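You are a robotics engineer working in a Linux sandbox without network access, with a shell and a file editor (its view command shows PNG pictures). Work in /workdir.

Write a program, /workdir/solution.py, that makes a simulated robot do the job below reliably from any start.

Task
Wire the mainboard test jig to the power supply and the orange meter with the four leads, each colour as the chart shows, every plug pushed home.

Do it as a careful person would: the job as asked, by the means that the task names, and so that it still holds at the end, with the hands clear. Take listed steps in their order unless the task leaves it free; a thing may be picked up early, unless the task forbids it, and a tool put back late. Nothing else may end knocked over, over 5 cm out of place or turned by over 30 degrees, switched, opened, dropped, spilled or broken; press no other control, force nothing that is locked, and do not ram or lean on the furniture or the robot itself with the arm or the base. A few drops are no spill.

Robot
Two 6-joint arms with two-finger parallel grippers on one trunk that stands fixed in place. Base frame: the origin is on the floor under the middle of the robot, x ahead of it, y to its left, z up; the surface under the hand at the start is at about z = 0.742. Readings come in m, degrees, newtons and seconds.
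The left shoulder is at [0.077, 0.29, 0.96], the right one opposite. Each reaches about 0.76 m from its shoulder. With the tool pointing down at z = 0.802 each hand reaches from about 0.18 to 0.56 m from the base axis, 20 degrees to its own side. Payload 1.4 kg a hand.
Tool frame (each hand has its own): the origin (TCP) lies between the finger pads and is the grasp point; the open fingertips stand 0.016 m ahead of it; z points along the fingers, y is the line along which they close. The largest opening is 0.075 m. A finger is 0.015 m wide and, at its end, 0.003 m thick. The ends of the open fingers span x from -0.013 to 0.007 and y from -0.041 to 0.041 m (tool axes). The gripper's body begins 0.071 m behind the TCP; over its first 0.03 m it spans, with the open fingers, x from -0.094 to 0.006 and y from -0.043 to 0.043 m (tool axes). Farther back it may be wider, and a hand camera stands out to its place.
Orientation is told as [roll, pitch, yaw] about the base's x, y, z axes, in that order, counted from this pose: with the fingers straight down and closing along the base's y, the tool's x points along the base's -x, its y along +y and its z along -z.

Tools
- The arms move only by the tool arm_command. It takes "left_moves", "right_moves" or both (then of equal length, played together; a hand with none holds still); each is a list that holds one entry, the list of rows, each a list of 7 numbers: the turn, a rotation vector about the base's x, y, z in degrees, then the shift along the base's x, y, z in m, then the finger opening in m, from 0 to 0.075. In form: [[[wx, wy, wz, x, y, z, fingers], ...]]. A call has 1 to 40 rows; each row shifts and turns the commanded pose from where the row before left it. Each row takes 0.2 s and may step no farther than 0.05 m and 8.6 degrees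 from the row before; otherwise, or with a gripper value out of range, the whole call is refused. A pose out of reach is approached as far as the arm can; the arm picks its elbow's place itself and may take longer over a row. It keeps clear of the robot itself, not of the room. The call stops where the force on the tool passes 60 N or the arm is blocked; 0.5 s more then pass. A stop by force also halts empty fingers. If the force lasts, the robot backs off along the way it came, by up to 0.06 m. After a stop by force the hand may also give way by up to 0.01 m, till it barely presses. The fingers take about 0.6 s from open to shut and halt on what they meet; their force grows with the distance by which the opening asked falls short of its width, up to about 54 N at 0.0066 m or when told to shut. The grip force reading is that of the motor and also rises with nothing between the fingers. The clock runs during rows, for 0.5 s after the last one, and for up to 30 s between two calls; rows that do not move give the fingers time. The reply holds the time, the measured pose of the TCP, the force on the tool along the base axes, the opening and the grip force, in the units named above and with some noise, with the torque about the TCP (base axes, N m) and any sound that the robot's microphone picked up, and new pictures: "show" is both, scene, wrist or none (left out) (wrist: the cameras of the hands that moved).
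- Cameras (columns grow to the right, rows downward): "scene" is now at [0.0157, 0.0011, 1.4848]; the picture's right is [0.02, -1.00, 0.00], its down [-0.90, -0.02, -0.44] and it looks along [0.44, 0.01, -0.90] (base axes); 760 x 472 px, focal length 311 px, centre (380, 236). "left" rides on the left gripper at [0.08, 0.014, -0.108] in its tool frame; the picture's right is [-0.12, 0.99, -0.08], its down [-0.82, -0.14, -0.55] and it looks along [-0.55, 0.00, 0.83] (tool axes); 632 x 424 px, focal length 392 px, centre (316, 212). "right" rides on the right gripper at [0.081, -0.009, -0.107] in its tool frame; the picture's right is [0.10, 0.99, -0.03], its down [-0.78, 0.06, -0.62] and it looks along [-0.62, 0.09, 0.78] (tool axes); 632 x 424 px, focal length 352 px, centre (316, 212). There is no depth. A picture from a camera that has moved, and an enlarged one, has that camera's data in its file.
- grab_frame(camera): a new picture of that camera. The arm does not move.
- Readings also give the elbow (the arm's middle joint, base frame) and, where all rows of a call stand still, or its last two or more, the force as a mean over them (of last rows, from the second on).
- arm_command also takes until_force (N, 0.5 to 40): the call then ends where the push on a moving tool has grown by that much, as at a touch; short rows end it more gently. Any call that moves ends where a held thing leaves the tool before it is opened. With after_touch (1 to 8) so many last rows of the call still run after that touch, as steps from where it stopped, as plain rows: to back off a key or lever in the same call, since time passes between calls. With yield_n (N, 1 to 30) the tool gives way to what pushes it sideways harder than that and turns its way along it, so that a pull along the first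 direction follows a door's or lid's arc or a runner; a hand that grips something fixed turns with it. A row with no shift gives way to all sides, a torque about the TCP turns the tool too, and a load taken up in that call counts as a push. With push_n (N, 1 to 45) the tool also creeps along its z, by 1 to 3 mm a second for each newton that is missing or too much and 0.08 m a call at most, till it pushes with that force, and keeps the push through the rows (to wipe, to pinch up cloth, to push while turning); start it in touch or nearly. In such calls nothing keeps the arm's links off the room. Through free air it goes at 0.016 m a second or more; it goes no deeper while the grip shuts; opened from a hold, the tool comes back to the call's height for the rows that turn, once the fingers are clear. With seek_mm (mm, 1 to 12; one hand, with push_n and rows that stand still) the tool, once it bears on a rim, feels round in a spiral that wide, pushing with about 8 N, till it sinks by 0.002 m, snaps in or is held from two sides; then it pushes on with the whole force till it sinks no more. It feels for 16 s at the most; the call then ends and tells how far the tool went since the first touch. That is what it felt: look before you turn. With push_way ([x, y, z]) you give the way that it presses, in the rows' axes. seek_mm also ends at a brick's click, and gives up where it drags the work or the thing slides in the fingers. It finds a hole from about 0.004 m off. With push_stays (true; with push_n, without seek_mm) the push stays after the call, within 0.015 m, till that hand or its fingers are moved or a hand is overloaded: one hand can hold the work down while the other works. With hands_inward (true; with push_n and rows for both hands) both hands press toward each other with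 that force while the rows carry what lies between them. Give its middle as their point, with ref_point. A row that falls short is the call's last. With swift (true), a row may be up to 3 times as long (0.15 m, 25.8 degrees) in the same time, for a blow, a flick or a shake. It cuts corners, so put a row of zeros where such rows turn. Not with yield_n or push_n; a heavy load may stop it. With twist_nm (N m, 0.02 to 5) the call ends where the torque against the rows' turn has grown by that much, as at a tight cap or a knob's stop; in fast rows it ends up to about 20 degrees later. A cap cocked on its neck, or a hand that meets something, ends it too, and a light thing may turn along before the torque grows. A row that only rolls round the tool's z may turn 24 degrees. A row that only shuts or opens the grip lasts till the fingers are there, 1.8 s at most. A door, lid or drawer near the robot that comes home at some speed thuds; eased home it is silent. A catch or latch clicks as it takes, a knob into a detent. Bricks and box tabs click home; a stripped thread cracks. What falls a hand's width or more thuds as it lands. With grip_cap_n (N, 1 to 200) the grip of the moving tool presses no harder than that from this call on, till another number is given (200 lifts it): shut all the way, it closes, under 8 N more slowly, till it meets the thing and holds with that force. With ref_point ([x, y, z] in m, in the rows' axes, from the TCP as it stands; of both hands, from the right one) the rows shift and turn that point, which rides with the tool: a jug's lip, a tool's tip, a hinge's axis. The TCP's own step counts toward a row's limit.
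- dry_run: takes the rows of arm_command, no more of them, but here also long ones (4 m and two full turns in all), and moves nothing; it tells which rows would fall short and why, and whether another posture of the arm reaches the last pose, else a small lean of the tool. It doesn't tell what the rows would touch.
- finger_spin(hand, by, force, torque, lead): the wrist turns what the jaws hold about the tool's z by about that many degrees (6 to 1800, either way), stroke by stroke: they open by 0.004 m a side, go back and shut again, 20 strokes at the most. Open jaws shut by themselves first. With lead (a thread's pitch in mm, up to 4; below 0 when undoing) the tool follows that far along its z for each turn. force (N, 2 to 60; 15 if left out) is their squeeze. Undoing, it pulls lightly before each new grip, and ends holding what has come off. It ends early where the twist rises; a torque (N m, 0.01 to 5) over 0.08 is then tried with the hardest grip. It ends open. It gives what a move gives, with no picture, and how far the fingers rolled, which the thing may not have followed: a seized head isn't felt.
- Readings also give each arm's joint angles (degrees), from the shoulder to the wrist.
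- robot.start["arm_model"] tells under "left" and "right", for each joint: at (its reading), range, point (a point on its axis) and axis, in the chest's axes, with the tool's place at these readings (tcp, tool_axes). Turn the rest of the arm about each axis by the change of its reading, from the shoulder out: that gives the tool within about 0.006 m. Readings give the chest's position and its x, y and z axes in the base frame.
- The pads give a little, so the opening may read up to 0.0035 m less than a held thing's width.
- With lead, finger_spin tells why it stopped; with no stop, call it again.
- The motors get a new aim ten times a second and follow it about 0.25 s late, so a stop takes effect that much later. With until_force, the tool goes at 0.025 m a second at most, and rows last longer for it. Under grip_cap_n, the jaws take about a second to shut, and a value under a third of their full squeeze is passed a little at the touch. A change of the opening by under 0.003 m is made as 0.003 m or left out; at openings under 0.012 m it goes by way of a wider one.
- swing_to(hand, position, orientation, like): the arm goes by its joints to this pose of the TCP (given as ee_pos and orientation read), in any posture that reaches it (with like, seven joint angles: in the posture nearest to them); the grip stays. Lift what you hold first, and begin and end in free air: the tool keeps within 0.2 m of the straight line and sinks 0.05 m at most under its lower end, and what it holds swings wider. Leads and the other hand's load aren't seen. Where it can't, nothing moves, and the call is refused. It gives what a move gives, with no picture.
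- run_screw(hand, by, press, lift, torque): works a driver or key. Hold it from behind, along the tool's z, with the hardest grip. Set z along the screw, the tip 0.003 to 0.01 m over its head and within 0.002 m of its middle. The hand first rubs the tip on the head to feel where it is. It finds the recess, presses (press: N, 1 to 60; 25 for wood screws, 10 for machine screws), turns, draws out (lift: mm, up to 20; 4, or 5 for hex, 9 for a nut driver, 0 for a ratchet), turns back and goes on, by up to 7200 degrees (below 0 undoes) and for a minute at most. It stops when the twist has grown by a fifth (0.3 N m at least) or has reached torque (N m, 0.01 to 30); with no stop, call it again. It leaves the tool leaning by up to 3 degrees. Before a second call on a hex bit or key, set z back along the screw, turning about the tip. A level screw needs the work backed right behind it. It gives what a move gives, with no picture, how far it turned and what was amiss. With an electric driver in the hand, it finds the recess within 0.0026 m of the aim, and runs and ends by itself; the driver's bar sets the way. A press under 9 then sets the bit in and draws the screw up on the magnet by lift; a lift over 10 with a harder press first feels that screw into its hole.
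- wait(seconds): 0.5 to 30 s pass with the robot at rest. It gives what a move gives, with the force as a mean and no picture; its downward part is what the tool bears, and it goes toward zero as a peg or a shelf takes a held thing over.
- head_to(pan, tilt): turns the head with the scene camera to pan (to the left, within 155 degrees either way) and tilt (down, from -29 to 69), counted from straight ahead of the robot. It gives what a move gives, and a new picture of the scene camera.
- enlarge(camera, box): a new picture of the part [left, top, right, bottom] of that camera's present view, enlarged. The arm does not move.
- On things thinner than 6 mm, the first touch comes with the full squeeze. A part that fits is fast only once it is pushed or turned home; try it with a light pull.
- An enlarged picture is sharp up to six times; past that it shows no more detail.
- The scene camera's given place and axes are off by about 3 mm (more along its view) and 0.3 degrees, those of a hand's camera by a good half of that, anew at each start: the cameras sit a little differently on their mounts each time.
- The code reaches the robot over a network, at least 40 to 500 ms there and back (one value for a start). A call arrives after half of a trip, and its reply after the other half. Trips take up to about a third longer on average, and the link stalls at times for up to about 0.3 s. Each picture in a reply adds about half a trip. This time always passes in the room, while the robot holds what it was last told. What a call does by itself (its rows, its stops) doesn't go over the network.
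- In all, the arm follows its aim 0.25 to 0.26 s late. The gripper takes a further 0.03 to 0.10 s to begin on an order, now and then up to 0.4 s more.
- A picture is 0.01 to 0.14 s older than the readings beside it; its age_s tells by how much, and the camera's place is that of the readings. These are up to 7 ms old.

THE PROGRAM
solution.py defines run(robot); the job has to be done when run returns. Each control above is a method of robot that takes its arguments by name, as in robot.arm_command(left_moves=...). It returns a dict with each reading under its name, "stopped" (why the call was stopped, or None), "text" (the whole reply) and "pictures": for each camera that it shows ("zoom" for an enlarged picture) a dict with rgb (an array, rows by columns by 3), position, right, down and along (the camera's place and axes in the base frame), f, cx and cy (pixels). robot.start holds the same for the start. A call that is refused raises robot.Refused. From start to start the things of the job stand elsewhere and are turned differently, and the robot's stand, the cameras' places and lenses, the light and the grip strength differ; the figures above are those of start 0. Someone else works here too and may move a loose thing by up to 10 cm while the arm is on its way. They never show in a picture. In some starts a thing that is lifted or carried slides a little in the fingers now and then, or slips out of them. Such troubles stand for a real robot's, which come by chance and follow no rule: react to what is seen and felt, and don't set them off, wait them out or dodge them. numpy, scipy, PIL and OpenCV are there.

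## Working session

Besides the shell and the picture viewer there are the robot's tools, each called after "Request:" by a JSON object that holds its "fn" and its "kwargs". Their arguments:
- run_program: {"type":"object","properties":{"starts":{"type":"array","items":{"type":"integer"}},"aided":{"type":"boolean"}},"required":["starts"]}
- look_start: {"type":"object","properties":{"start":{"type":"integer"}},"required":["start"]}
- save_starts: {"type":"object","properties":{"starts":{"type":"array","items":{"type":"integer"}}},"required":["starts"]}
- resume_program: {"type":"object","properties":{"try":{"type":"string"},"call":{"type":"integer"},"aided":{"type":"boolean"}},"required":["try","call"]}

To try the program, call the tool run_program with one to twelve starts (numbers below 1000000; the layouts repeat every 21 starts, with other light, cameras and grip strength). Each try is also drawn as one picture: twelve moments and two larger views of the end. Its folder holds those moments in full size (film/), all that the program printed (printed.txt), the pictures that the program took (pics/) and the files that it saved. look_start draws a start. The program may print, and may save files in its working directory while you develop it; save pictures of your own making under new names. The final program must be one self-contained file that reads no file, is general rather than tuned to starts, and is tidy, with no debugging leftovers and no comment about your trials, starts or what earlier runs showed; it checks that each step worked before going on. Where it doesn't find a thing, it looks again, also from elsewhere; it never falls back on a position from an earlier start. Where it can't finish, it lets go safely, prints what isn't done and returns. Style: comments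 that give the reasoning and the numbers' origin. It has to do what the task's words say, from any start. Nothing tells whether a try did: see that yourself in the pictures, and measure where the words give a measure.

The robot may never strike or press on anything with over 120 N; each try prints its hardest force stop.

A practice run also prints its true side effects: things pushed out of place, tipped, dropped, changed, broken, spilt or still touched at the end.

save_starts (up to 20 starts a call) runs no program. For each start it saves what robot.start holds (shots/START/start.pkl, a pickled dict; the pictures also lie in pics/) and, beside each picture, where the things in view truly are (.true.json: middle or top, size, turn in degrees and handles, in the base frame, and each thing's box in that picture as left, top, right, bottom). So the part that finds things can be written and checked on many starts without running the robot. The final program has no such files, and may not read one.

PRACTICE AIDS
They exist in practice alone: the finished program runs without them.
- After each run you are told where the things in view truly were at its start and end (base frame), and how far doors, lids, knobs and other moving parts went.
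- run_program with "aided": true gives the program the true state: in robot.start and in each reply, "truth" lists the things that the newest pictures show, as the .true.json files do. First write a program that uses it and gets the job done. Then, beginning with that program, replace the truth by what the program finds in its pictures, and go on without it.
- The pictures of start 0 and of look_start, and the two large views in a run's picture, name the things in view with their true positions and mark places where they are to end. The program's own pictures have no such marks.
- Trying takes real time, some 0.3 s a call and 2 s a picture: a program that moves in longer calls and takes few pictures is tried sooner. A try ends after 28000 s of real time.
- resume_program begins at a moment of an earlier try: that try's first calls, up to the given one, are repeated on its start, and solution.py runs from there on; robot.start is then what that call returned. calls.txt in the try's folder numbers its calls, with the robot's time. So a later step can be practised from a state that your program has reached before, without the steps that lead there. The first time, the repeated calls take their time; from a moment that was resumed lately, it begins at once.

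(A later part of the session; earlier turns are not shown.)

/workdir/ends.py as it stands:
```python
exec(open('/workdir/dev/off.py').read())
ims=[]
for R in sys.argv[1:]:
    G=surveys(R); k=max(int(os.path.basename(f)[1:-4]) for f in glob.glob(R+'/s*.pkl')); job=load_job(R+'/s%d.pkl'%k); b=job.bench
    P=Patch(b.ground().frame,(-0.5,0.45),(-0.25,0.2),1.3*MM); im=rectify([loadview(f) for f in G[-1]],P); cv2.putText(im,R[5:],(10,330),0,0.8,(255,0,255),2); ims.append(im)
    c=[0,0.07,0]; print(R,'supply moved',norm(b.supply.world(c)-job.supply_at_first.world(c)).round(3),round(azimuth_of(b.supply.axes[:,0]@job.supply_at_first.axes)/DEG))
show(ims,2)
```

Request:
{"fn": "run_program", "kwargs": {"starts": [63,64,65,66,67,68,69,70,71,72,73,86]}}

```text
start 63: the program ran to its end; ended at 1867 s after 1008 calls; force stops 0; side effects: none; picture: runs/053_start63/film.png
truly, at the start (base frame, m): red patch lead middle [0.349, 0.106, 0.746]; red banana plug middle [0.37, 0.328, 0.748], turned -31.0 degrees; red banana plug middle [0.405, -0.119, 0.748], turned 11.0 degrees; yellow patch lead middle [0.353, -0.127, 0.746]; yellow banana plug middle [0.397, 0.093, 0.748], turned -16.0 degrees; yellow banana plug middle [0.399, -0.34, 0.748], turned -5.0 degrees; black patch lead middle [0.279, -0.001, 0.746]; black banana plug middle [0.247, 0.222, 0.748], turned 13.0 degrees; black banana plug middle [0.23, -0.222, 0.748], turned -8.0 degrees; blue patch lead middle [0.264, -0.127, 0.745]; blue banana plug middle [0.234, 0.09, 0.748], turned 33.0 degrees; blue banana plug middle [0.314, -0.329, 0.748], turned 37.0 degrees; small power supply middle [0.447, 0.247, 0.806], turned -87.0 degrees; orange meter middle [0.504, -0.289, 0.76], turned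 -86.0 degrees
truly, at the end (base frame, m): red patch lead middle [0.33, 0.105, 0.771]; red banana plug middle [0.376, 0.209, 0.775], turned 94.0 degrees; red banana plug middle [0.435, 0.1, 0.779], turned -46.0 degrees; yellow patch lead middle [0.468, -0.181, 0.8]; yellow banana plug middle [0.452, -0.318, 0.782], turned 1.0 degrees; yellow banana plug middle [0.448, -0.104, 0.779], turned -70.0 degrees; black patch lead middle [0.348, 0.075, 0.764]; black banana plug middle [0.439, 0.042, 0.78], turned 61.0 degrees; black banana plug middle [0.222, 0.042, 0.751], turned -92.0 degrees; blue patch lead middle [0.426, -0.139, 0.79]; blue banana plug middle [0.45, -0.292, 0.783], turned 94.0 degrees; blue banana plug middle [0.444, -0.046, 0.78], turned -62.0 degrees

start 64: the program ran to its end; ended at 1170 s after 700 calls; force stops 0; side effects: none; picture: runs/053_start64/film.png
truly, at the start (base frame, m): red patch lead middle [0.389, 0.234, 0.745]; red banana plug middle [0.346, 0.456, 0.748], turned 33.0 degrees; red banana plug middle [0.424, 0.009, 0.748], turned 24.0 degrees; yellow patch lead middle [0.358, 0.013, 0.745]; yellow banana plug middle [0.28, 0.216, 0.748], turned 36.0 degrees; yellow banana plug middle [0.345, -0.215, 0.748], turned -24.0 degrees; black patch lead middle [0.262, 0.136, 0.747]; black banana plug middle [0.295, 0.354, 0.749], turned 7.0 degrees; black banana plug middle [0.327, -0.072, 0.748], turned 35.0 degrees; blue patch lead middle [0.355, 0.081, 0.746]; blue banana plug middle [0.281, 0.301, 0.748], turned 18.0 degrees; blue banana plug middle [0.476, -0.119, 0.748], turned 33.0 degrees; small power supply middle [0.508, 0.439, 0.804], turned -102.0 degrees; orange meter middle [0.566, -0.149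, 0.76], turned -82.0 degrees
truly, at the end (base frame, m): red patch lead middle [0.362, 0.323, 0.781]; red banana plug middle [0.432, 0.42, 0.775], turned -102.0 degrees; red banana plug middle [0.468, 0.23, 0.778], turned -33.0 degrees; yellow patch lead middle [0.487, -0.043, 0.806]; yellow banana plug middle [0.518, -0.181, 0.783], turned -54.0 degrees; yellow banana plug middle [0.496, 0.035, 0.778], turned -55.0 degrees; black patch lead middle [0.403, 0.329, 0.788]; black banana plug middle [0.446, 0.487, 0.775], turned -103.0 degrees; black banana plug middle [0.476, 0.174, 0.778], turned -33.0 degrees; blue patch lead middle [0.497, 0.0, 0.808]; blue banana plug middle [0.488, 0.091, 0.778], turned 59.0 degrees; blue banana plug middle [0.514, -0.156, 0.781], turned 115.0 degrees

start 65: the program ran to its end; ended at 1283 s after 720 calls; force stops 0; side effects: none; picture: runs/053_start65/film.png
truly, at the start (base frame, m): red patch lead middle [0.396, 0.169, 0.735]; red banana plug middle [0.358, 0.404, 0.738], turned 9.0 degrees; red banana plug middle [0.434, -0.065, 0.738], turned 9.0 degrees; yellow patch lead middle [0.334, 0.104, 0.737]; yellow banana plug middle [0.282, 0.306, 0.738], turned 25.0 degrees; yellow banana plug middle [0.374, -0.095, 0.738], turned 45.0 degrees; black patch lead middle [0.363, 0.323, 0.736]; black banana plug middle [0.369, 0.553, 0.738], turned -16.0 degrees; black banana plug middle [0.377, 0.092, 0.738], turned -4.0 degrees; blue patch lead middle [0.336, 0.008, 0.735]; blue banana plug middle [0.254, 0.214, 0.738], turned 6.0 degrees; blue banana plug middle [0.336, -0.211, 0.738], turned -11.0 degrees; small power supply middle [0.512, 0.42, 0.796], turned -103.0 degrees; orange meter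 middle [0.587, -0.147, 0.751], turned -83.0 degrees
truly, at the end (base frame, m): red patch lead middle [0.388, 0.346, 0.767]; red banana plug middle [0.432, 0.403, 0.766], turned 77.0 degrees; red banana plug middle [0.491, 0.236, 0.769], turned -43.0 degrees; yellow patch lead middle [0.525, -0.059, 0.793]; yellow banana plug middle [0.53, -0.186, 0.774], turned -63.0 degrees; yellow banana plug middle [0.518, 0.032, 0.769], turned 31.0 degrees; black patch lead middle [0.419, 0.324, 0.777]; black banana plug middle [0.448, 0.471, 0.766], turned -103.0 degrees; black banana plug middle [0.499, 0.178, 0.769], turned -101.0 degrees; blue patch lead middle [0.54, -0.018, 0.797]; blue banana plug middle [0.533, -0.155, 0.773], turned 21.0 degrees; blue banana plug middle [0.51, 0.09, 0.77], turned -55.0 degrees

start 66: the program ran to its end; ended at 1056 s after 631 calls; force stops 0; side effects: none; picture: runs/053_start66/film.png
truly, at the start (base frame, m): red patch lead middle [0.358, -0.002, 0.744]; red banana plug middle [0.312, 0.221, 0.745], turned -12.0 degrees; red banana plug middle [0.417, -0.227, 0.745], turned 6.0 degrees; yellow patch lead middle [0.369, -0.036, 0.744]; yellow banana plug middle [0.421, 0.18, 0.745], turned -40.0 degrees; yellow banana plug middle [0.336, -0.262, 0.745], turned -13.0 degrees; black patch lead middle [0.364, 0.175, 0.742]; black banana plug middle [0.392, 0.41, 0.745], turned -7.0 degrees; black banana plug middle [0.336, -0.059, 0.745], turned -7.0 degrees; blue patch lead middle [0.369, -0.175, 0.744]; blue banana plug middle [0.35, 0.058, 0.749], turned 13.0 degrees; blue banana plug middle [0.366, -0.411, 0.745], turned 0.0 degrees; small power supply middle [0.543, 0.281, 0.8], turned -132.0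 degrees; orange meter middle [0.532, -0.305, 0.757], turned -92.0 degrees
truly, at the end (base frame, m): red patch lead middle [0.434, 0.18, 0.766]; red banana plug middle [0.501, 0.086, 0.775], turned 68.0 degrees; red banana plug middle [0.468, 0.304, 0.771], turned 47.0 degrees; yellow patch lead middle [0.488, -0.193, 0.795]; yellow banana plug middle [0.478, -0.328, 0.778], turned 22.0 degrees; yellow banana plug middle [0.494, -0.112, 0.774], turned -75.0 degrees; black patch lead middle [0.469, 0.204, 0.78]; black banana plug middle [0.499, 0.029, 0.774], turned 136.0 degrees; black banana plug middle [0.512, 0.355, 0.771], turned 47.0 degrees; blue patch lead middle [0.507, -0.164, 0.802]; blue banana plug middle [0.479, -0.303, 0.779], turned -2.0 degrees; blue banana plug middle [0.496, -0.056, 0.775], turned -71.0 degrees

start 67: the program ran to its end; ended at 1138 s after 584 calls; force stops 0; side effects: none; picture: runs/053_start67/film.png
truly, at the start (base frame, m): red patch lead middle [0.397, -0.114, 0.75]; red banana plug middle [0.441, 0.11, 0.752], turned -1.0 degrees; red banana plug middle [0.346, -0.317, 0.752], turned 40.0 degrees; yellow patch lead middle [0.369, -0.177, 0.749]; yellow banana plug middle [0.401, 0.035, 0.752], turned -2.0 degrees; yellow banana plug middle [0.35, -0.394, 0.752], turned 29.0 degrees; black patch lead middle [0.36, 0.048, 0.749]; black banana plug middle [0.399, 0.276, 0.752], turned -2.0 degrees; black banana plug middle [0.274, -0.169, 0.752], turned -16.0 degrees; blue patch lead middle [0.317, -0.202, 0.749]; blue banana plug middle [0.386, 0.024, 0.752], turned -20.0 degrees; blue banana plug middle [0.289, -0.434, 0.752], turned 5.0 degrees; orange meter middle [0.474, -0.433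, 0.764], turned -100.0 degrees; small power supply middle [0.564, 0.124, 0.808], turned -73.0 degrees
truly, at the end (base frame, m): red patch lead middle [0.452, -0.036, 0.783]; red banana plug middle [0.497, -0.042, 0.782], turned 61.0 degrees; red banana plug middle [0.505, 0.07, 0.779], turned -73.0 degrees; yellow patch lead middle [0.418, -0.331, 0.808]; yellow banana plug middle [0.418, -0.449, 0.785], turned -17.0 degrees; yellow banana plug middle [0.463, -0.237, 0.782], turned -148.0 degrees; black patch lead middle [0.41, 0.02, 0.785]; black banana plug middle [0.486, 0.136, 0.779], turned -75.0 degrees; black banana plug middle [0.487, -0.098, 0.782], turned -72.0 degrees; blue patch lead middle [0.421, -0.27, 0.793]; blue banana plug middle [0.422, -0.424, 0.787], turned 77.0 degrees; blue banana plug middle [0.473, -0.182, 0.782], turned -79.0 degrees; door lever middle [0.208, 0.562, 1.027], turned to -0.0 degrees (shut 0.0, open 40.0)
truly, parts that move: door lever turns from 0 (shut) to 40 (open) degrees: -0 at the start, -0 to -0 on the way, -0 at the end

start 68: the program ran to its end; ended at 1044 s after 608 calls; force stops 0; side effects: none; picture: runs/053_start68/film.png
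truly, at the start (base frame, m): red patch lead middle [0.397, 0.06, 0.75]; red banana plug middle [0.406, 0.293, 0.751], turned 3.0 degrees; red banana plug middle [0.398, -0.17, 0.756], turned 12.0 degrees; yellow patch lead middle [0.401, -0.016, 0.75]; yellow banana plug middle [0.395, 0.212, 0.751], turned 13.0 degrees; yellow banana plug middle [0.404, -0.248, 0.751], turned 2.0 degrees; black patch lead middle [0.385, 0.135, 0.751]; black banana plug middle [0.339, 0.365, 0.751], turned 9.0 degrees; black banana plug middle [0.435, -0.094, 0.751], turned 13.0 degrees; blue patch lead middle [0.408, -0.092, 0.75]; blue banana plug middle [0.372, 0.136, 0.751], turned 2.0 degrees; blue banana plug middle [0.44, -0.322, 0.751], turned -2.0 degrees; small power supply middle [0.536, 0.316, 0.806], turned -73.0 degrees; orange meter middle [0.537, -0.218, 0.763], turned -92.0 degrees
truly, at the end (base frame, m): red patch lead middle [0.433, 0.155, 0.773]; red banana plug middle [0.507, 0.171, 0.78], turned -13.0 degrees; red banana plug middle [0.479, 0.261, 0.777], turned 110.0 degrees; yellow patch lead middle [0.478, -0.092, 0.801]; yellow banana plug middle [0.484, -0.241, 0.785], turned 26.0 degrees; yellow banana plug middle [0.501, -0.024, 0.78], turned -63.0 degrees; black patch lead middle [0.422, 0.181, 0.77]; black banana plug middle [0.505, 0.115, 0.782], turned 72.0 degrees; black banana plug middle [0.458, 0.325, 0.777], turned 108.0 degrees; blue patch lead middle [0.46, -0.072, 0.814]; blue banana plug middle [0.485, -0.216, 0.784], turned -71.0 degrees

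start 69: the program ran to its end; ended at 1090 s after 637 calls; force stops 0; side effects: none; picture: runs/053_start69/film.png
truly, at the start (base frame, m): red patch lead middle [0.385, 0.296, 0.734]; red banana plug middle [0.329, 0.527, 0.737], turned 15.0 degrees; red banana plug middle [0.453, 0.068, 0.737], turned 15.0 degrees; yellow patch lead middle [0.431, 0.033, 0.734]; yellow banana plug middle [0.312, 0.215, 0.737], turned 37.0 degrees; yellow banana plug middle [0.476, -0.171, 0.737], turned -14.0 degrees; black patch lead middle [0.309, 0.158, 0.735]; black banana plug middle [0.333, 0.375, 0.737], turned 20.0 degrees; black banana plug middle [0.336, -0.059, 0.737], turned 30.0 degrees; blue patch lead middle [0.36, 0.006, 0.735]; blue banana plug middle [0.26, 0.209, 0.737], turned -5.0 degrees; blue banana plug middle [0.519, -0.169, 0.738], turned 39.0 degrees; small power supply middle [0.502, 0.457, 0.796], turned -105.0 degrees
truly, at the end (base frame, m): red patch lead middle [0.36, 0.355, 0.764]; red banana plug middle [0.419, 0.442, 0.765], turned -105.0 degrees; red banana plug middle [0.477, 0.279, 0.769], turned -29.0 degrees; yellow patch lead middle [0.513, 0.007, 0.785]; yellow banana plug middle [0.56, -0.135, 0.773], turned 126.0 degrees; yellow banana plug middle [0.522, 0.075, 0.768], turned -61.0 degrees; black patch lead middle [0.419, 0.35, 0.772]; black banana plug middle [0.49, 0.22, 0.768], turned 86.0 degrees; black banana plug middle [0.439, 0.511, 0.765], turned 73.0 degrees; blue patch lead middle [0.501, 0.039, 0.78]; blue banana plug middle [0.554, -0.108, 0.773], turned 119.0 degrees; blue banana plug middle [0.509, 0.133, 0.768], turned -53.0 degrees

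start 70: the program ran to its end; ended at 1192 s after 696 calls; force stops 0; side effects: none; picture: runs/053_start70/film.png
truly, at the start (base frame, m): red patch lead middle [0.459, -0.018, 0.747]; red banana plug middle [0.48, 0.219, 0.749], turned -5.0 degrees; red banana plug middle [0.442, -0.255, 0.749], turned -4.0 degrees; yellow patch lead middle [0.439, -0.151, 0.749]; yellow banana plug middle [0.5, 0.068, 0.749], turned -36.0 degrees; yellow banana plug middle [0.434, -0.383, 0.749], turned 5.0 degrees; black patch lead middle [0.323, 0.026, 0.746]; black banana plug middle [0.416, 0.215, 0.749], turned -62.0 degrees; black banana plug middle [0.362, -0.198, 0.749], turned 15.0 degrees; blue patch lead middle [0.296, -0.243, 0.746]; blue banana plug middle [0.409, -0.045, 0.749], turned -61.0 degrees; blue banana plug middle [0.247, -0.466, 0.749], turned 8.0 degrees; orange meter middle [0.548, -0.388, 0.762], turned -98.0 degrees; small power supply middle [0.628, 0.147, 0.808], turned -76.0 degrees
truly, at the end (base frame, m): red patch lead middle [0.477, 0.017, 0.773]; red banana plug middle [0.557, 0.009, 0.782], turned 65.0 degrees; red banana plug middle [0.563, 0.094, 0.777], turned 103.0 degrees; yellow patch lead middle [0.521, -0.298, 0.793]; yellow banana plug middle [0.489, -0.407, 0.785], turned 7.0 degrees; yellow banana plug middle [0.528, -0.199, 0.781], turned -83.0 degrees; black patch lead middle [0.483, 0.011, 0.776]; black banana plug middle [0.549, -0.05, 0.781], turned 62.0 degrees; black banana plug middle [0.546, 0.164, 0.777], turned 103.0 degrees; blue patch lead middle [0.539, -0.277, 0.797]; blue banana plug middle [0.537, -0.139, 0.781], turned 34.0 degrees; blue banana plug middle [0.493, -0.38,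 0.785], turned -95.0 degrees

start 71: the program ran to its end; ended at 1336 s after 832 calls; force stops 0; side effects: none; picture: runs/053_start71/film.png
truly, at the start (base frame, m): red patch lead middle [0.311, 0.122, 0.753]; red banana plug middle [0.257, 0.332, 0.755], turned -20.0 degrees; red banana plug middle [0.402, -0.083, 0.755], turned 47.0 degrees; yellow patch lead middle [0.4, 0.034, 0.753]; yellow banana plug middle [0.262, 0.218, 0.755], turned 26.0 degrees; yellow banana plug middle [0.486, -0.172, 0.755], turned 7.0 degrees; black patch lead middle [0.321, 0.13, 0.753]; black banana plug middle [0.195, 0.3, 0.755], turned -5.0 degrees; black banana plug middle [0.522, 0.021, 0.755], turned 76.0 degrees; blue patch lead middle [0.355, -0.118, 0.751]; blue banana plug middle [0.236, 0.081, 0.755], turned 37.0 degrees; blue banana plug middle [0.515, -0.247, 0.755], turned 92.0 degrees; small power supply middle [0.313, 0.451, 0.812], turned -43.0 degrees
truly, at the end (base frame, m): red patch lead middle [0.329, 0.237, 0.774]; red banana plug middle [0.343, 0.373, 0.782], turned 152.0 degrees; red banana plug middle [0.387, 0.269, 0.785], turned -13.0 degrees; yellow patch lead middle [0.538, 0.035, 0.813]; yellow banana plug middle [0.591, -0.096, 0.789], turned -4.0 degrees; yellow banana plug middle [0.49, 0.094, 0.785], turned -55.0 degrees; black patch lead middle [0.346, 0.295, 0.787]; black banana plug middle [0.283, 0.407, 0.782], turned -29.0 degrees; black banana plug middle [0.416, 0.219, 0.785], turned -101.0 degrees; blue patch lead middle [0.58, 0.059, 0.84]; blue banana plug middle [0.46, 0.144, 0.785], turned 129.0 degrees; blue banana plug middle [0.578, -0.073, 0.79], turned -60.0 degrees

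start 72: the program ran to its end; ended at 1213 s after 641 calls; force stops 1, the hardest at 60 N; side effects: none; picture: runs/053_start72/film.png
truly, at the start (base frame, m): red patch lead middle [0.444, 0.022, 0.742]; red banana plug middle [0.469, 0.252, 0.745], turned -15.0 degrees; red banana plug middle [0.381, -0.178, 0.745], turned -74.0 degrees; yellow patch lead middle [0.379, -0.215, 0.742]; yellow banana plug middle [0.401, 0.019, 0.745], turned -5.0 degrees; yellow banana plug middle [0.36, -0.45, 0.745], turned -5.0 degrees; black patch lead middle [0.327, 0.059, 0.743]; black banana plug middle [0.396, 0.271, 0.745], turned -30.0 degrees; black banana plug middle [0.339, -0.169, 0.745], turned 0.0 degrees; blue patch lead middle [0.292, -0.138, 0.742]; blue banana plug middle [0.347, 0.068, 0.745], turned 14.0 degrees; blue banana plug middle [0.259, -0.359, 0.745], turned -18.0 degrees; orange meter middle [0.461, -0.387, 0.757], turned -104.0 degrees; small power supply middle [0.592, 0.193, 0.8], turned -97.0 degrees
truly, at the end (base frame, m): red patch lead middle [0.5, 0.077, 0.77]; red banana plug middle [0.515, -0.001, 0.776], turned 65.0 degrees; red banana plug middle [0.587, 0.158, 0.771], turned -107.0 degrees; yellow patch lead middle [0.384, -0.267, 0.794]; yellow banana plug middle [0.467, -0.189, 0.774], turned 28.0 degrees; yellow banana plug middle [0.405, -0.398, 0.778], turned -95.0 degrees; black patch lead middle [0.497, 0.076, 0.768]; black banana plug middle [0.502, -0.055, 0.774], turned 58.0 degrees; black banana plug middle [0.6, 0.223, 0.771], turned 75.0 degrees; blue patch lead middle [0.428, -0.252, 0.807]; blue banana plug middle [0.481, -0.136, 0.774], turned 28.0 degrees; blue banana plug middle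 [0.411, -0.373, 0.778], turned 84.0 degrees; door lever middle [0.277, 0.626, 1.02], turned to -0.0 degrees (shut 0.0, open 40.0)
truly, parts that move: door lever turns from 0 (shut) to 40 (open) degrees: -0 at the start, -0 to -0 on the way, -0 at the end

start 73: the program ran to its end; ended at 1130 s after 665 calls; force stops 0; side effects: none; picture: runs/053_start73/film.png
truly, at the start (base frame, m): red patch lead middle [0.344, 0.053, 0.744]; red banana plug middle [0.323, 0.276, 0.747], turned 6.0 degrees; red banana plug middle [0.437, -0.141, 0.747], turned 49.0 degrees; yellow patch lead middle [0.366, -0.186, 0.744]; yellow banana plug middle [0.421, 0.023, 0.747], turned -8.0 degrees; yellow banana plug middle [0.437, -0.355, 0.747], turned 71.0 degrees; black patch lead middle [0.298, 0.125, 0.744]; black banana plug middle [0.271, 0.361, 0.747], turned 6.0 degrees; black banana plug middle [0.325, -0.111, 0.747], turned 6.0 degrees; blue patch lead middle [0.25, -0.092, 0.743]; blue banana plug middle [0.267, 0.137, 0.747], turned 10.0 degrees; blue banana plug middle [0.278, -0.305, 0.747], turned 39.0 degrees; small power supply middle [0.482, 0.319, 0.806], turned -27.0 degrees; orange meter middle [0.536, -0.269, 0.759], turned -85.0 degrees
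truly, at the end (base frame, m): red patch lead middle [0.439, 0.088, 0.784]; red banana plug middle [0.456, 0.12, 0.778], turned 71.0 degrees; red banana plug middle [0.48, 0.236, 0.775], turned -27.0 degrees; yellow patch lead middle [0.44, -0.182, 0.821]; yellow banana plug middle [0.483, -0.301, 0.783], turned -69.0 degrees; yellow banana plug middle [0.474, -0.088, 0.779], turned -133.0 degrees; black patch lead middle [0.402, 0.087, 0.776]; black banana plug middle [0.461, 0.06, 0.779], turned 63.0 degrees; black banana plug middle [0.416, 0.268, 0.775], turned 151.0 degrees; blue patch lead middle [0.434, -0.145, 0.816]; blue banana plug middle [0.469, -0.029, 0.779], turned 47.0 degrees; blue banana plug middle [0.481, -0.274, 0.783], turned -170.0 degrees

start 86: the program ran to its end; ended at 1480 s after 864 calls; force stops 0; side effects: none; picture: runs/053_start86/film.png
truly, at the start (base frame, m): red patch lead middle [0.396, 0.169, 0.735]; red banana plug middle [0.358, 0.404, 0.738], turned 9.0 degrees; red banana plug middle [0.434, -0.065, 0.738], turned 9.0 degrees; yellow patch lead middle [0.343, 0.104, 0.737]; yellow banana plug middle [0.284, 0.317, 0.738], turned 19.0 degrees; yellow banana plug middle [0.37, -0.122, 0.738], turned 19.0 degrees; black patch lead middle [0.366, 0.324, 0.736]; black banana plug middle [0.369, 0.558, 0.738], turned -12.0 degrees; black banana plug middle [0.378, 0.09, 0.738], turned -5.0 degrees; blue patch lead middle [0.335, 0.014, 0.735]; blue banana plug middle [0.251, 0.219, 0.738], turned 13.0 degrees; blue banana plug middle [0.338, -0.205, 0.738], turned -4.0 degrees; small power supply middle [0.512, 0.42, 0.796], turned -103.0 degrees; orange meter middle [0.587, -0.147, 0.751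], turned -83.0 degrees
truly, at the end (base frame, m): red patch lead middle [0.375, 0.306, 0.777]; red banana plug middle [0.491, 0.236, 0.769], turned 138.0 degrees; red banana plug middle [0.431, 0.404, 0.766], turned 75.0 degrees; yellow patch lead middle [0.505, -0.048, 0.775]; yellow banana plug middle [0.536, -0.181, 0.774], turned 110.0 degrees; yellow banana plug middle [0.518, 0.032, 0.77], turned -57.0 degrees; black patch lead middle [0.461, 0.324, 0.764]; black banana plug middle [0.449, 0.473, 0.766], turned -104.0 degrees; black banana plug middle [0.499, 0.178, 0.77], turned -100.0 degrees; blue patch lead middle [0.489, -0.002, 0.782]; blue banana plug middle [0.533, -0.155, 0.773], turned 115.0 degrees; blue banana plug middle [0.51, 0.09, 0.769], turned -54.0 degrees
```

```bash
cd /workdir; for r in runs/053_start*; do echo $r $(grep -c KEPT $r/printed.txt) $(grep -E "^(All eight|Not done)" $r/printed.txt); grep -E "^(jig|supply|meter)[^\[]*: |Looking|Clearing|Leaving|UNSEEN|stopped [^N]|heard [^N\[]|wipe|rake|turning" $r/printed.txt | grep -v snap | cut -c1-170; done; python3 ends.py runs/053_start*
```

```text
runs/053_start63 26 Not done: supply - has no plug.
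supply -: the fingers stayed 15.5 mm apart and did not get the black lead.
supply -: the fingers stayed 26.5 mm apart and did not get the black lead.
supply -: the fingers stayed 15.5 mm apart and did not get the black lead.
supply -: the fingers stayed 15.5 mm apart and did not get the black lead.
supply -: the fingers stayed 15.6 mm apart and did not get the black lead.
supply -: the fingers stayed 15.5 mm apart and did not get the black lead.
supply -: the fingers stayed 15.5 mm apart and did not get the black lead.
supply -: the fingers stayed 15.5 mm apart and did not get the black lead.
supply -: the fingers stayed 15.5 mm apart and did not get the black lead.
supply -: the fingers stayed 15.5 mm apart and did not get the black lead.
supply -: the fingers stayed 15.5 mm apart and did not get the black lead.
supply -: the fingers stayed 15.5 mm apart and did not get the black lead.
supply -: the fingers stayed 15.5 mm apart and did not get the black lead.
supply -: the fingers stayed 15.5 mm apart and did not get the black lead.
supply -: the fingers stayed 15.5 mm apart and did not get the black lead.
runs/053_start64 12 All eight plugs are home.
  [237] heard thud stopped None
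  wipe (array([0.4945, 0.0863, 0.7716]), -1.6934312873017958)
runs/053_start65 12 Not done: the plug in meter V was not heard to snap home.
  [709] heard None stopped stopped in row 5 (right hand): the arm was blocked; the commanded pose is now the measured one
Leaving the plug as it is: stopped in row 5 (right hand): the arm was blocked; the commanded pose is now the measured one.
runs/053_start66 11 All eight plugs are home.
runs/053_start67 9 All eight plugs are home.
runs/053_start68 10 All eight plugs are home.
runs/053_start69 11 All eight plugs are home.
runs/053_start70 12 All eight plugs are home.
runs/053_start71 16 All eight plugs are home.
  wipe (array([0.4246, 0.2157, 0.775 ]), -1.7122603794777305)
  wipe (array([0.4245, 0.2157, 0.775 ]), -1.7126177336581017)
turning supply 14.0
  rake
runs/053_start72 10 Not done: the plug in supply - was not heard to snap home.
  [415] heard None stopped stopped in row 10 (right hand): the force on the tool passed its limit at 60 N (the readings are from after the stop); the commanded pose is no
Leaving the plug as it is: stopped in row 10 (right hand): the force on the tool passed its limit at 60 N (the readings are from after the stop); the commanded pose is no
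runs/053_start73 10 All eight plugs are home.
runs/053_start86 14 All eight plugs are home.
meter V: the pin met no panel.
runs/053_start63 supply moved 0.001 0
runs/053_start64 supply moved 0.0 0
runs/053_start65 supply moved 0.0 0
runs/053_start66 supply moved 0.0 0
runs/053_start67 supply moved 0.001 0
runs/053_start68 supply moved 0.001 1
runs/053_start69 supply moved 0.0 0
runs/053_start70 supply moved 0.0 0
runs/053_start71 supply moved 0.035 13
runs/053_start72 supply moved 0.075 -10
runs/053_start73 supply moved 0.0 0
runs/053_start86 supply moved 0.001 0
```

View /workdir/view/a.png

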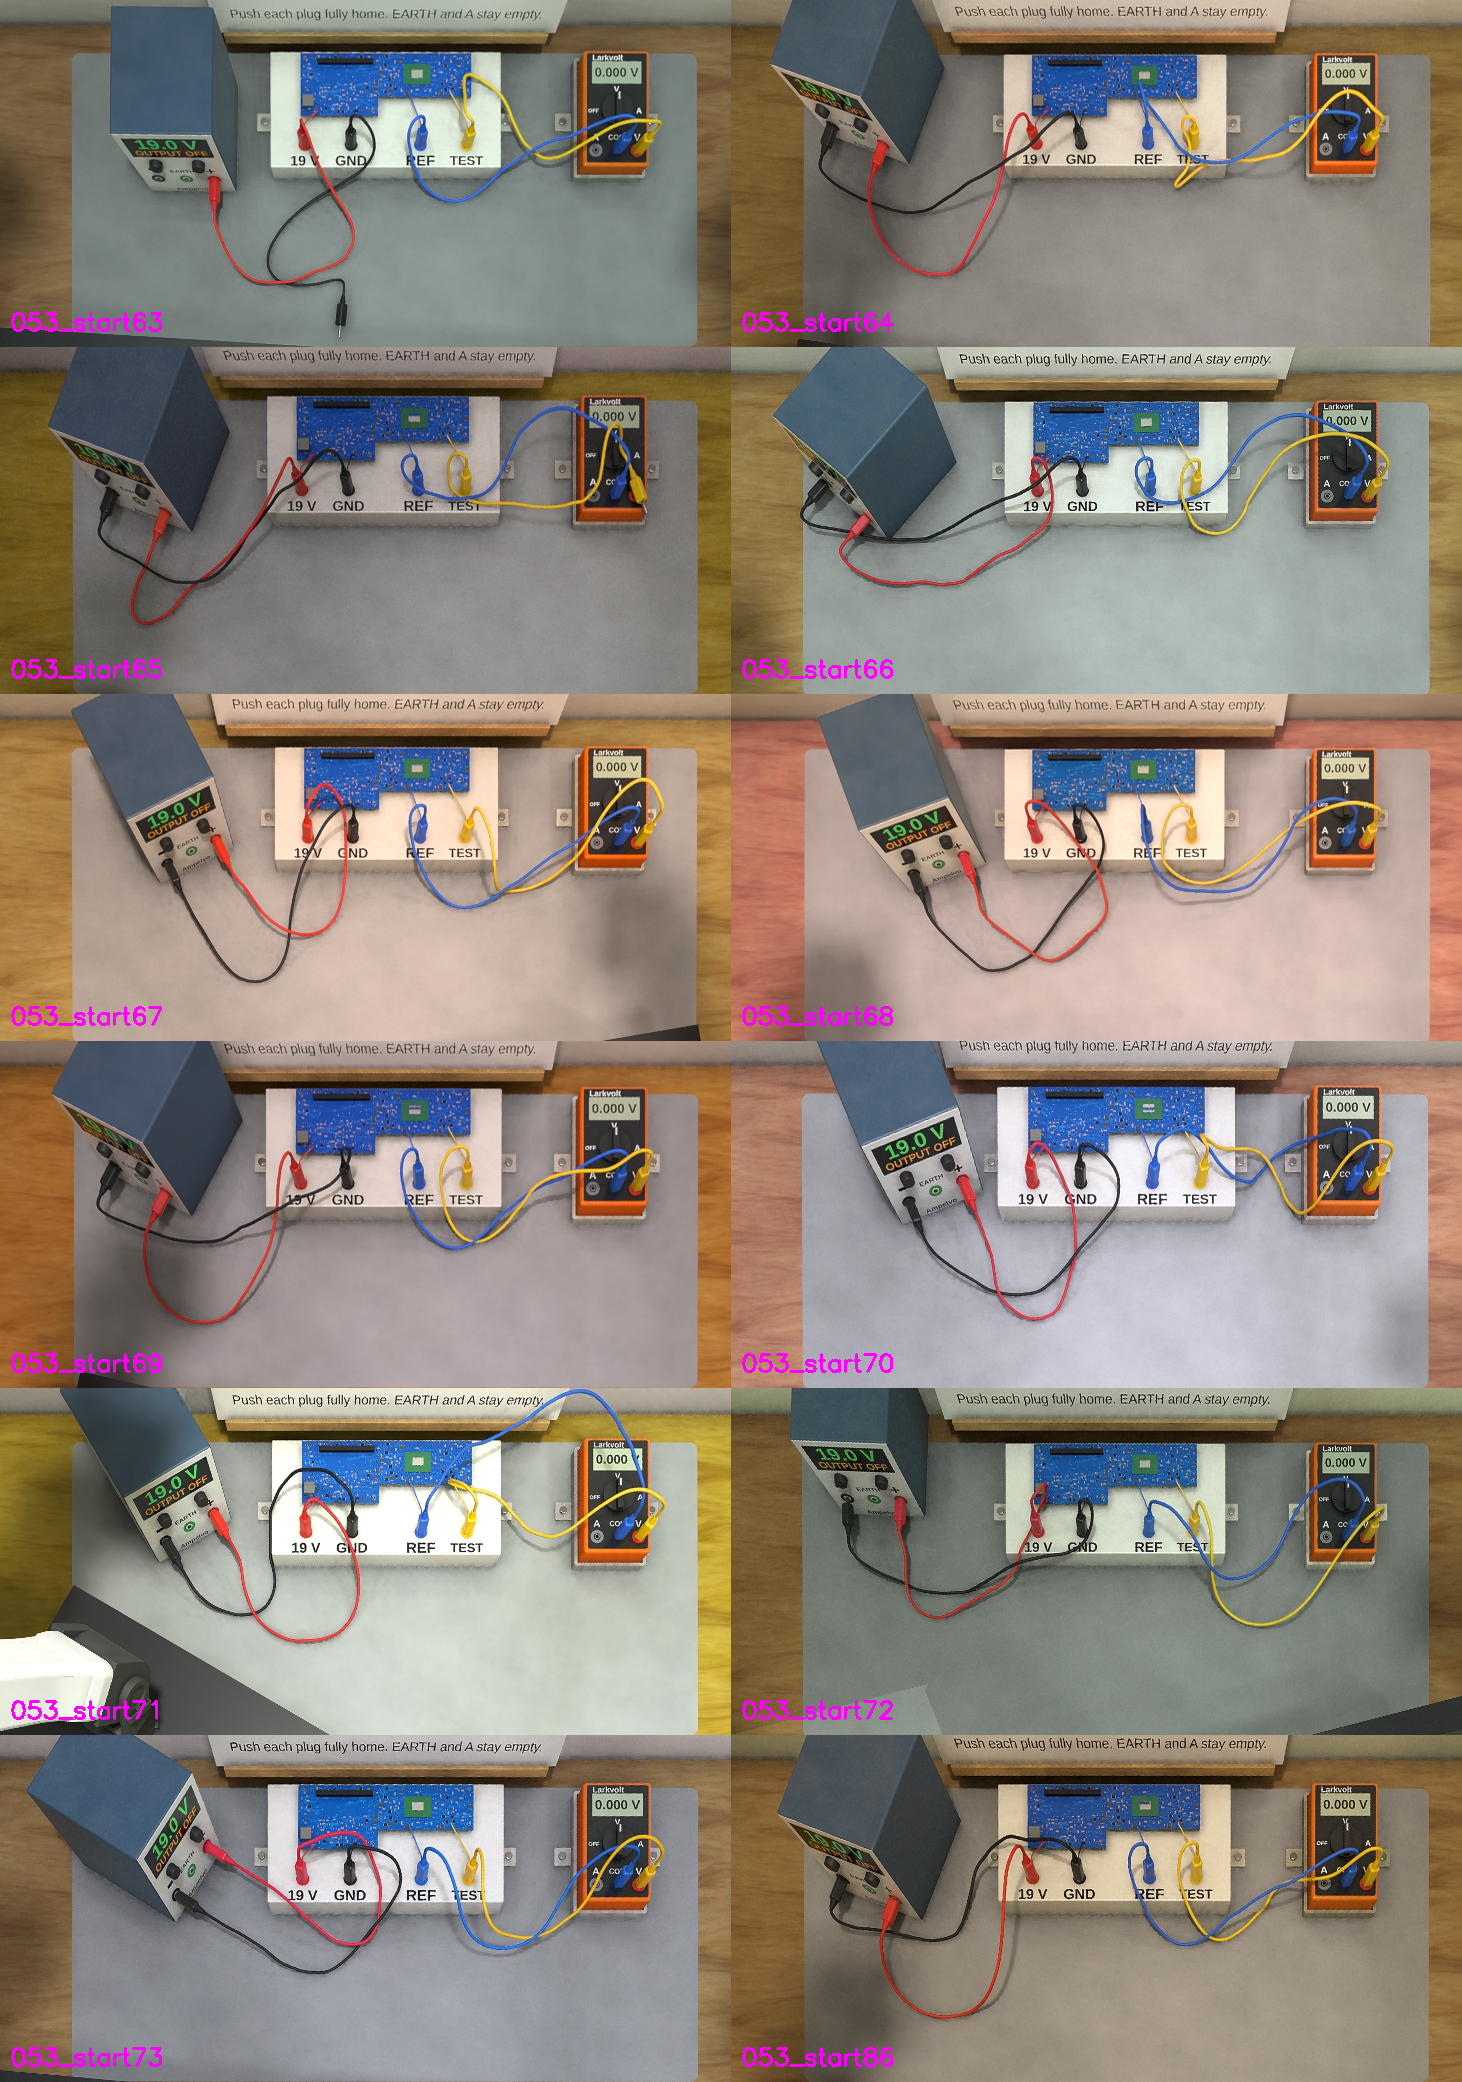

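```bash
cd /workdir && cat ins.py tr.sh; W=700 python3 ins.py runs/053_start65 | tail -8;  W=900 python3 ins.py runs/053_start72 | tail -18; W=600 python3 ins.py runs/053_start86 | tail -12; W=200 python3 ins.py runs/053_start63 | sed -n 10,30p
```

```text
import sys,re,glob,os
import numpy as np
# compact view of a run's output: insertion traces are folded into one line each
for R in sys.argv[1:]:
    print('==',R); cur=[]
    def flush():
        global cur
        if not cur: return
        out='';prev=None
        for a,f,d,p,F in cur:
            kind='t' if f==0 else 's' if f==2.5 else 'u' if f==1.5 else 'p'
            if kind!=prev: out+=' |'+kind+(('(%.0f)'%p[1]) if kind=='s' else ('(%.1f,%.1f)'%(a[1],a[2])) if kind=='p' else ('F%d/%d'%(-last[4][0],last[1])) if kind=='u' else '')
            out+=' %.1f'%p[0] if kind=='s' else ' %.0f'%p[0]; prev=kind; last=(a,f,d,p,F)
        print('    ',out[:int(os.environ.get('W',260))]); cur=[]
    for l in open(R+'/printed.txt'):
        if l.startswith('    press'):
            v=[float(x) for x in re.findall(r'-?\d+\.?\d*',l)]
            cur.append((v[:3],v[3],v[4],v[5:8],v[8:11])); continue
        if 'heard snap stopped None' in l: continue
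        if re.match(r'\s*$|mount|cal|  touch|   task|  dangle|    rolls',l): continue
        flush()
        if l.startswith('  grip'): print('   g%.1f'%(float(l.split()[1])*1e3),end='')
        elif l.startswith('  ring'): print(' r'+l.split()[2]+l[l.rindex('['):-1].replace('  ',' '),end='')
        elif l.startswith('KEPT'): print(' <'+l.split()[1]+'@'+l.split()[4]+'> ',end='')
        else: print(l.rstrip().replace('array','')[:200])
    flush()
# tr.sh RUN fromKEPT toKEPT [cols]
awk "/KEPT $2 /{f=1} /KEPT $3 /{f=0} f" $1/printed.txt | grep -v "^ *$\|task\|dangle" | sed 's/    press //; s/  */ /g; s/\[ /[/g; s/\. / /g; s/\.\]/]/g; s/ \]/]/g' | cut -c1-100 | awk -v n=${4:-3} '{printf "%s%s", $0, (NR%n?" || ":"\n")}'; echo
   g11.0 r0.62[ 0.4 -1.3 0.1]      |t -4 -2 0 0 1 |s(-1) 1.4 1.4 1.8 2.3 2.4 3.4 4.0 5.5 |p(1.9,-1.7) 9 11 13 14 16 18 |uF6/8 16
 <s9@598> meter V yellow [ 0.32 -0.08] None
  stage right 1.69 0 [ 0.321 -0.084  0.331 -0.19 ] 231 -129
   g10.8 <s10@636> meter V yellow [ 0.33 -0.19] ('right', 0.0, ([0.87, 0.  , 0.48]))
   g10.8 r0.88[ 0.8 -1.2 -0.4]      |t -11 |s(1) -11.2 -11.3 -10.8 -10.7 -10.3 -10.0 -9.2 |p(0.6,-1.5) -8 -8 -7 |uF7/7 -10 |t -18 -4 -3 -2 -2 |s(3) 3.6 |t 4 4 6 6 |s(1) 6.1 6.1 6.6 7.1 7.3 8.2 |p(1.6,4.1) 9 10 12 14 16 18 21 24 25 26 29 29 34 36 36 39
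  [709] heard None stopped stopped in row 5 (right hand): the arm was blocked; the commanded pose is now the measured one
Leaving the plug as it is: stopped in row 5 (right hand): the arm was blocked; the commanded pose is now the measured one.
 <s11@720> Not done: the plug in meter V was not heard to snap home.
   g10.2 r0.92[-0.3 -0. -0.1]      |t -5 -4 -2 0 1 |s(-0) 1.3 1.2 1.3 1.6 1.3 1.2 3.0 4.0 4.4 |p(-0.3,0.8) 7 11 12 12 13 14 15 18 |uF14/12 15
 <s2@220> jig GND black [-0.32 -0.19] ('left', 0.0, ([0.87, 0.  , 0.48]))
   g10.2 r0.8[ 0.  1.2 -1.3]      |t -6 -4 -4 |s(-1) -3.2 -3.1 -2.9 -2.6 -2.5 -2.6 -1.0 -0.0 1.3 |p(0.1,-1.9) 3 7 8 10 11 13 16 |uF17/9 11
 <s3@280> jig REF blue [-0.12 -0.18] ('right', 0.1, ([-0.64,  0.  ,  0.77]))
   g10.2 r0.91[-0.8 0.2 -0.2]      |t -4 -3 -0 1 1 |s(0) 1.7 1.7 1.6 1.7 1.8 2.6 3.8 4.1 4.4 4.5 |p(-0.2,2.3) 8 11 12 13 14 14 15 16 20 |uF17/14 16
 <s4@345> supply - black [-0.29 -0.17] ('right', 0.7, ([-0.64,  0.  ,  0.77]))
   g10.2 r0.8[-0.  1.3 0.2]      |t -3 -2 0 2 4 5 6 6 |s(-1) 6.6 6.6 6.5 6.6 7.0 8.7 9.8 10.5 |p(2.3,-1.3) 16 19 21 23 27 30 34 37 41 44 46 50 53 56 61 66 70 75 79 80 82 85 86 89 88 90 93 91
  [415] heard None stopped stopped in row 10 (right hand): the force on the tool passed its limit at 60 N (the readings are from after the stop); the commanded pose is now the measured one
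Leaving the plug as it is: stopped in row 10 (right hand): the force on the tool passed its limit at 60 N (the readings are from after the stop); the commanded pose is now the measured one.
 <s5@426> supply + red [-0.31 -0.13] None
  stage left 3.16 0 [-0.31  -0.128 -0.357 -0.123] 145 65
   g10.2 <s6@463> supply + red [-0.36 -0.12] ('left', 0.0, ([-0.64,  0.  ,  0.77]))
   g10.2 r0.85[0.7 1.9 0.3]      |t -4 -2 1 1 1 |s(-1) 1.0 1.1 1.1 1.0 1.3 1.5 3.5 4.7 |p(2.3,-1.1) 8 10 11 12 13 14 16 |uF11/9 17
 <s7@519> meter COM blue [ 0.32 -0.11] ('right', 0.0, ([0.87, 0.  , 0.48]))
   g10.2 r0.67[ -5.2 -19.1 -0.9] r0.62[-0.2 1. -0.6]      |t -4 -1 -1 -1 |s(0) -0.7 -0.7 -0.5 -0.3 0.0 -0.1 0.6 2.0 3.5 |p(-0.2,-0.7) 5 7 9 11 12 13 15 18 |uF15/12 14
 <s8@577> meter V yellow [ 0.35 -0.16] ('right', 0.0, ([-0.64,  0.  ,  0.77]))
   g10.2 r0.86[-0.  0.1 0. ]      |t -4 -2 -2 -2 |s(-0) -1.7 -1.7 -1.4 -1.4 -1.5 -1.2 -1.3 -1.2 -1.2 -0.0 -0.0 0.0 0.3 |p(-0.1,2.8) 4 5 8 9 10 10 11 12 13 17 |uF20/17 13
 <s9@641> Not done: the plug in supply - was not heard to snap home.
   g10.8 <s8@501> supply - black [-0.37 -0.18] ('left', 1.0, ([-0.77,  0.  ,  0.64]))
   g10.8 r0.59[ 2.9 3.6 -0.3]      |t -4 -2 -0 0 1 |s(-0) 0.7 0.7 0.9 1.4 3.6 4.0 4.9 |p(1.2,-3.1) 8 9 11 14 17 |uF6/6 16
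 <s9@555> meter COM blue [ 0.24 -0.18] ('right', 0.0, ([0.87, 0.  , 0.48]))
   g10.8 r0.52[ 0.6 -0.9 0.7]      |t -4 -2 0 0 1 |s(1) 0.7 0.6 0.9 1.6 1.6 1.2 1.6 3.1 4.2 |p(1.2,-0.2) 8 11 14 17 |uF3/5 16
 <s10@610> meter V yellow [ 0.33 -0.13] None
  stage right 1.52 0 [ 0.333 -0.125  0.331 -0.193] 244 -136
   g10.8 <s11@648> meter V yellow [ 0.33 -0.2 ] ('right', 0.0, ([0.87, 0.  , 0.48]))
   g10.8 r0.73[ 0.8 -1.  0.5]      |t -4 -2 0 1 1 |s(-1) 1.7 1.6 2.0 2.1 2.5 1.8 1.8 2.2 2.5 2.9 3.2 3.3 3.2 3.6 3.8 4.1 |p(0.9,11.4) 4 4 5 |uF13/7 2 |t -24 -4 -2 0 2 2 3 |s(3) 2.6 2.6 3.0 3.4 3.8 4.0 3.9 3.9 3.8 4.0 3.9 4.0 5.2 |t -23 -4 -2 -0 2 3 3 |s(-2) 2.8 2.8 3.1 3.9 3.9 4.0 4.2 3.9 4.1 4.1 4.4 4.3 4.3 3.9 |t -23 -4 -2 -1 1 3 3 |s(6) 3.3 3.3 3.5 4.3 4.6 4.8 5.4 |p(6.2,-4.9) 6 6 6 |uF11/7 4 |t -24 -5 -3 -1 1 3 6 8 10 11 13 -24
meter V: the pin met no panel.
 <s12@809> meter V yellow [ 0.35 -0.16] ('right', 0.6, ([0.92, 0.  , 0.39]))
   g10.8 r0.83[ 1.1 -0.8 0.5]      |t -4 -2 -0 0 1 |s(1) 0.6 0.6 0.8 1.3 1.1 1.3 2.1 4.6 5.6 |p(1.0,-0.8) 8 11 14 16 |uF1/6 14
 <s13@864> All eight plugs are home.
   g10.8 r0.82[-0.6 1.2 -0.1]      |t -5 -3 -2 -2 |s(-0) -1.5 -1.5 -1.5 -1.2 -1.1 -1.4 -0.9 -0.6 1.0 |p(-1.0,1.3) 2 4 6 8 9 11 13 15 17 19 |uF21/13 13
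 <s4@324> jig 19 V red [ 0.11 -0.05] ('left', 0.1, ([-0.64,  0.  ,  0.77]))
   g10.8 r0.78[-0.7 -0.2 -0.2]      |t -4 -1 -1 -0 -0 |s(1) -0.1 -0.1 -0.1 -0.1 -0.2 -0.1 2.9 3.7 4.1 |p(0.6,1.6) 10 12 12 14 15 17 |uF11/7 15
 <s5@386> supply + red [-0.33 -0.16] None
  stage left 4.85 0 [-0.327 -0.155 -0.084 -0.085] 54 14
   g10.7 <s6@424> supply + red [-0.09 -0.09] ('right', 0.0, ([-0.87,  0.  ,  0.5 ]))
   g10.8 r0.87[ 0.3 -0.1 0.5]      |t -5 -2 -1 2 2 3 |s(-1) 3.4 3.4 3.4 3.3 3.2 3.9 5.4 6.6 5.7 5.2 |p(0.1,2.2) 12 15 16 18 20 |uF9/5 18
 <s7@480> supply - black [-0.29 -0.15] None
  stage left 4.73 0 [-0.287 -0.152 -0.063 -0.202] 97 177
   g10.6 <s8@518> supply - black [-0.06 -0.21] ('right', 0.0, ([0.96, 0.  , 0.29]))
   g15.5supply -: the fingers stayed 15.5 mm apart and did not get the black lead.
 <s9@543> supply - black [-0.06 -0.21] ('right', 0.0, ([0.96, 0.  , 0.29]))
   g26.5supply -: the fingers stayed 26.5 mm apart and did not get the black lead.
 <s10@563> supply - black [-0.06 -0.21] None
  stage left 1.99 0 [-0.06  -0.206  0.056 -0.182] 176 -144
   g15.5supply -: the fingers stayed 15.5 mm apart and did not get the black lead.
 <s11@588> supply - black [-0.06 -0.21] ('right', 0.0, ([0.96, 0.  , 0.29]))
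   g15.5supply -: the fingers stayed 15.5 mm apart and did not get the black lead.
 <s12@613> supply - black [-0.06 -0.21] ('right', 0.0, ([0.92, 0.  , 0.39]))
   g15.6supply -: the fingers stayed 15.6 mm apart and did not get the black lead.
 <s13@638> supply - black [-0.06 -0.21] None
```

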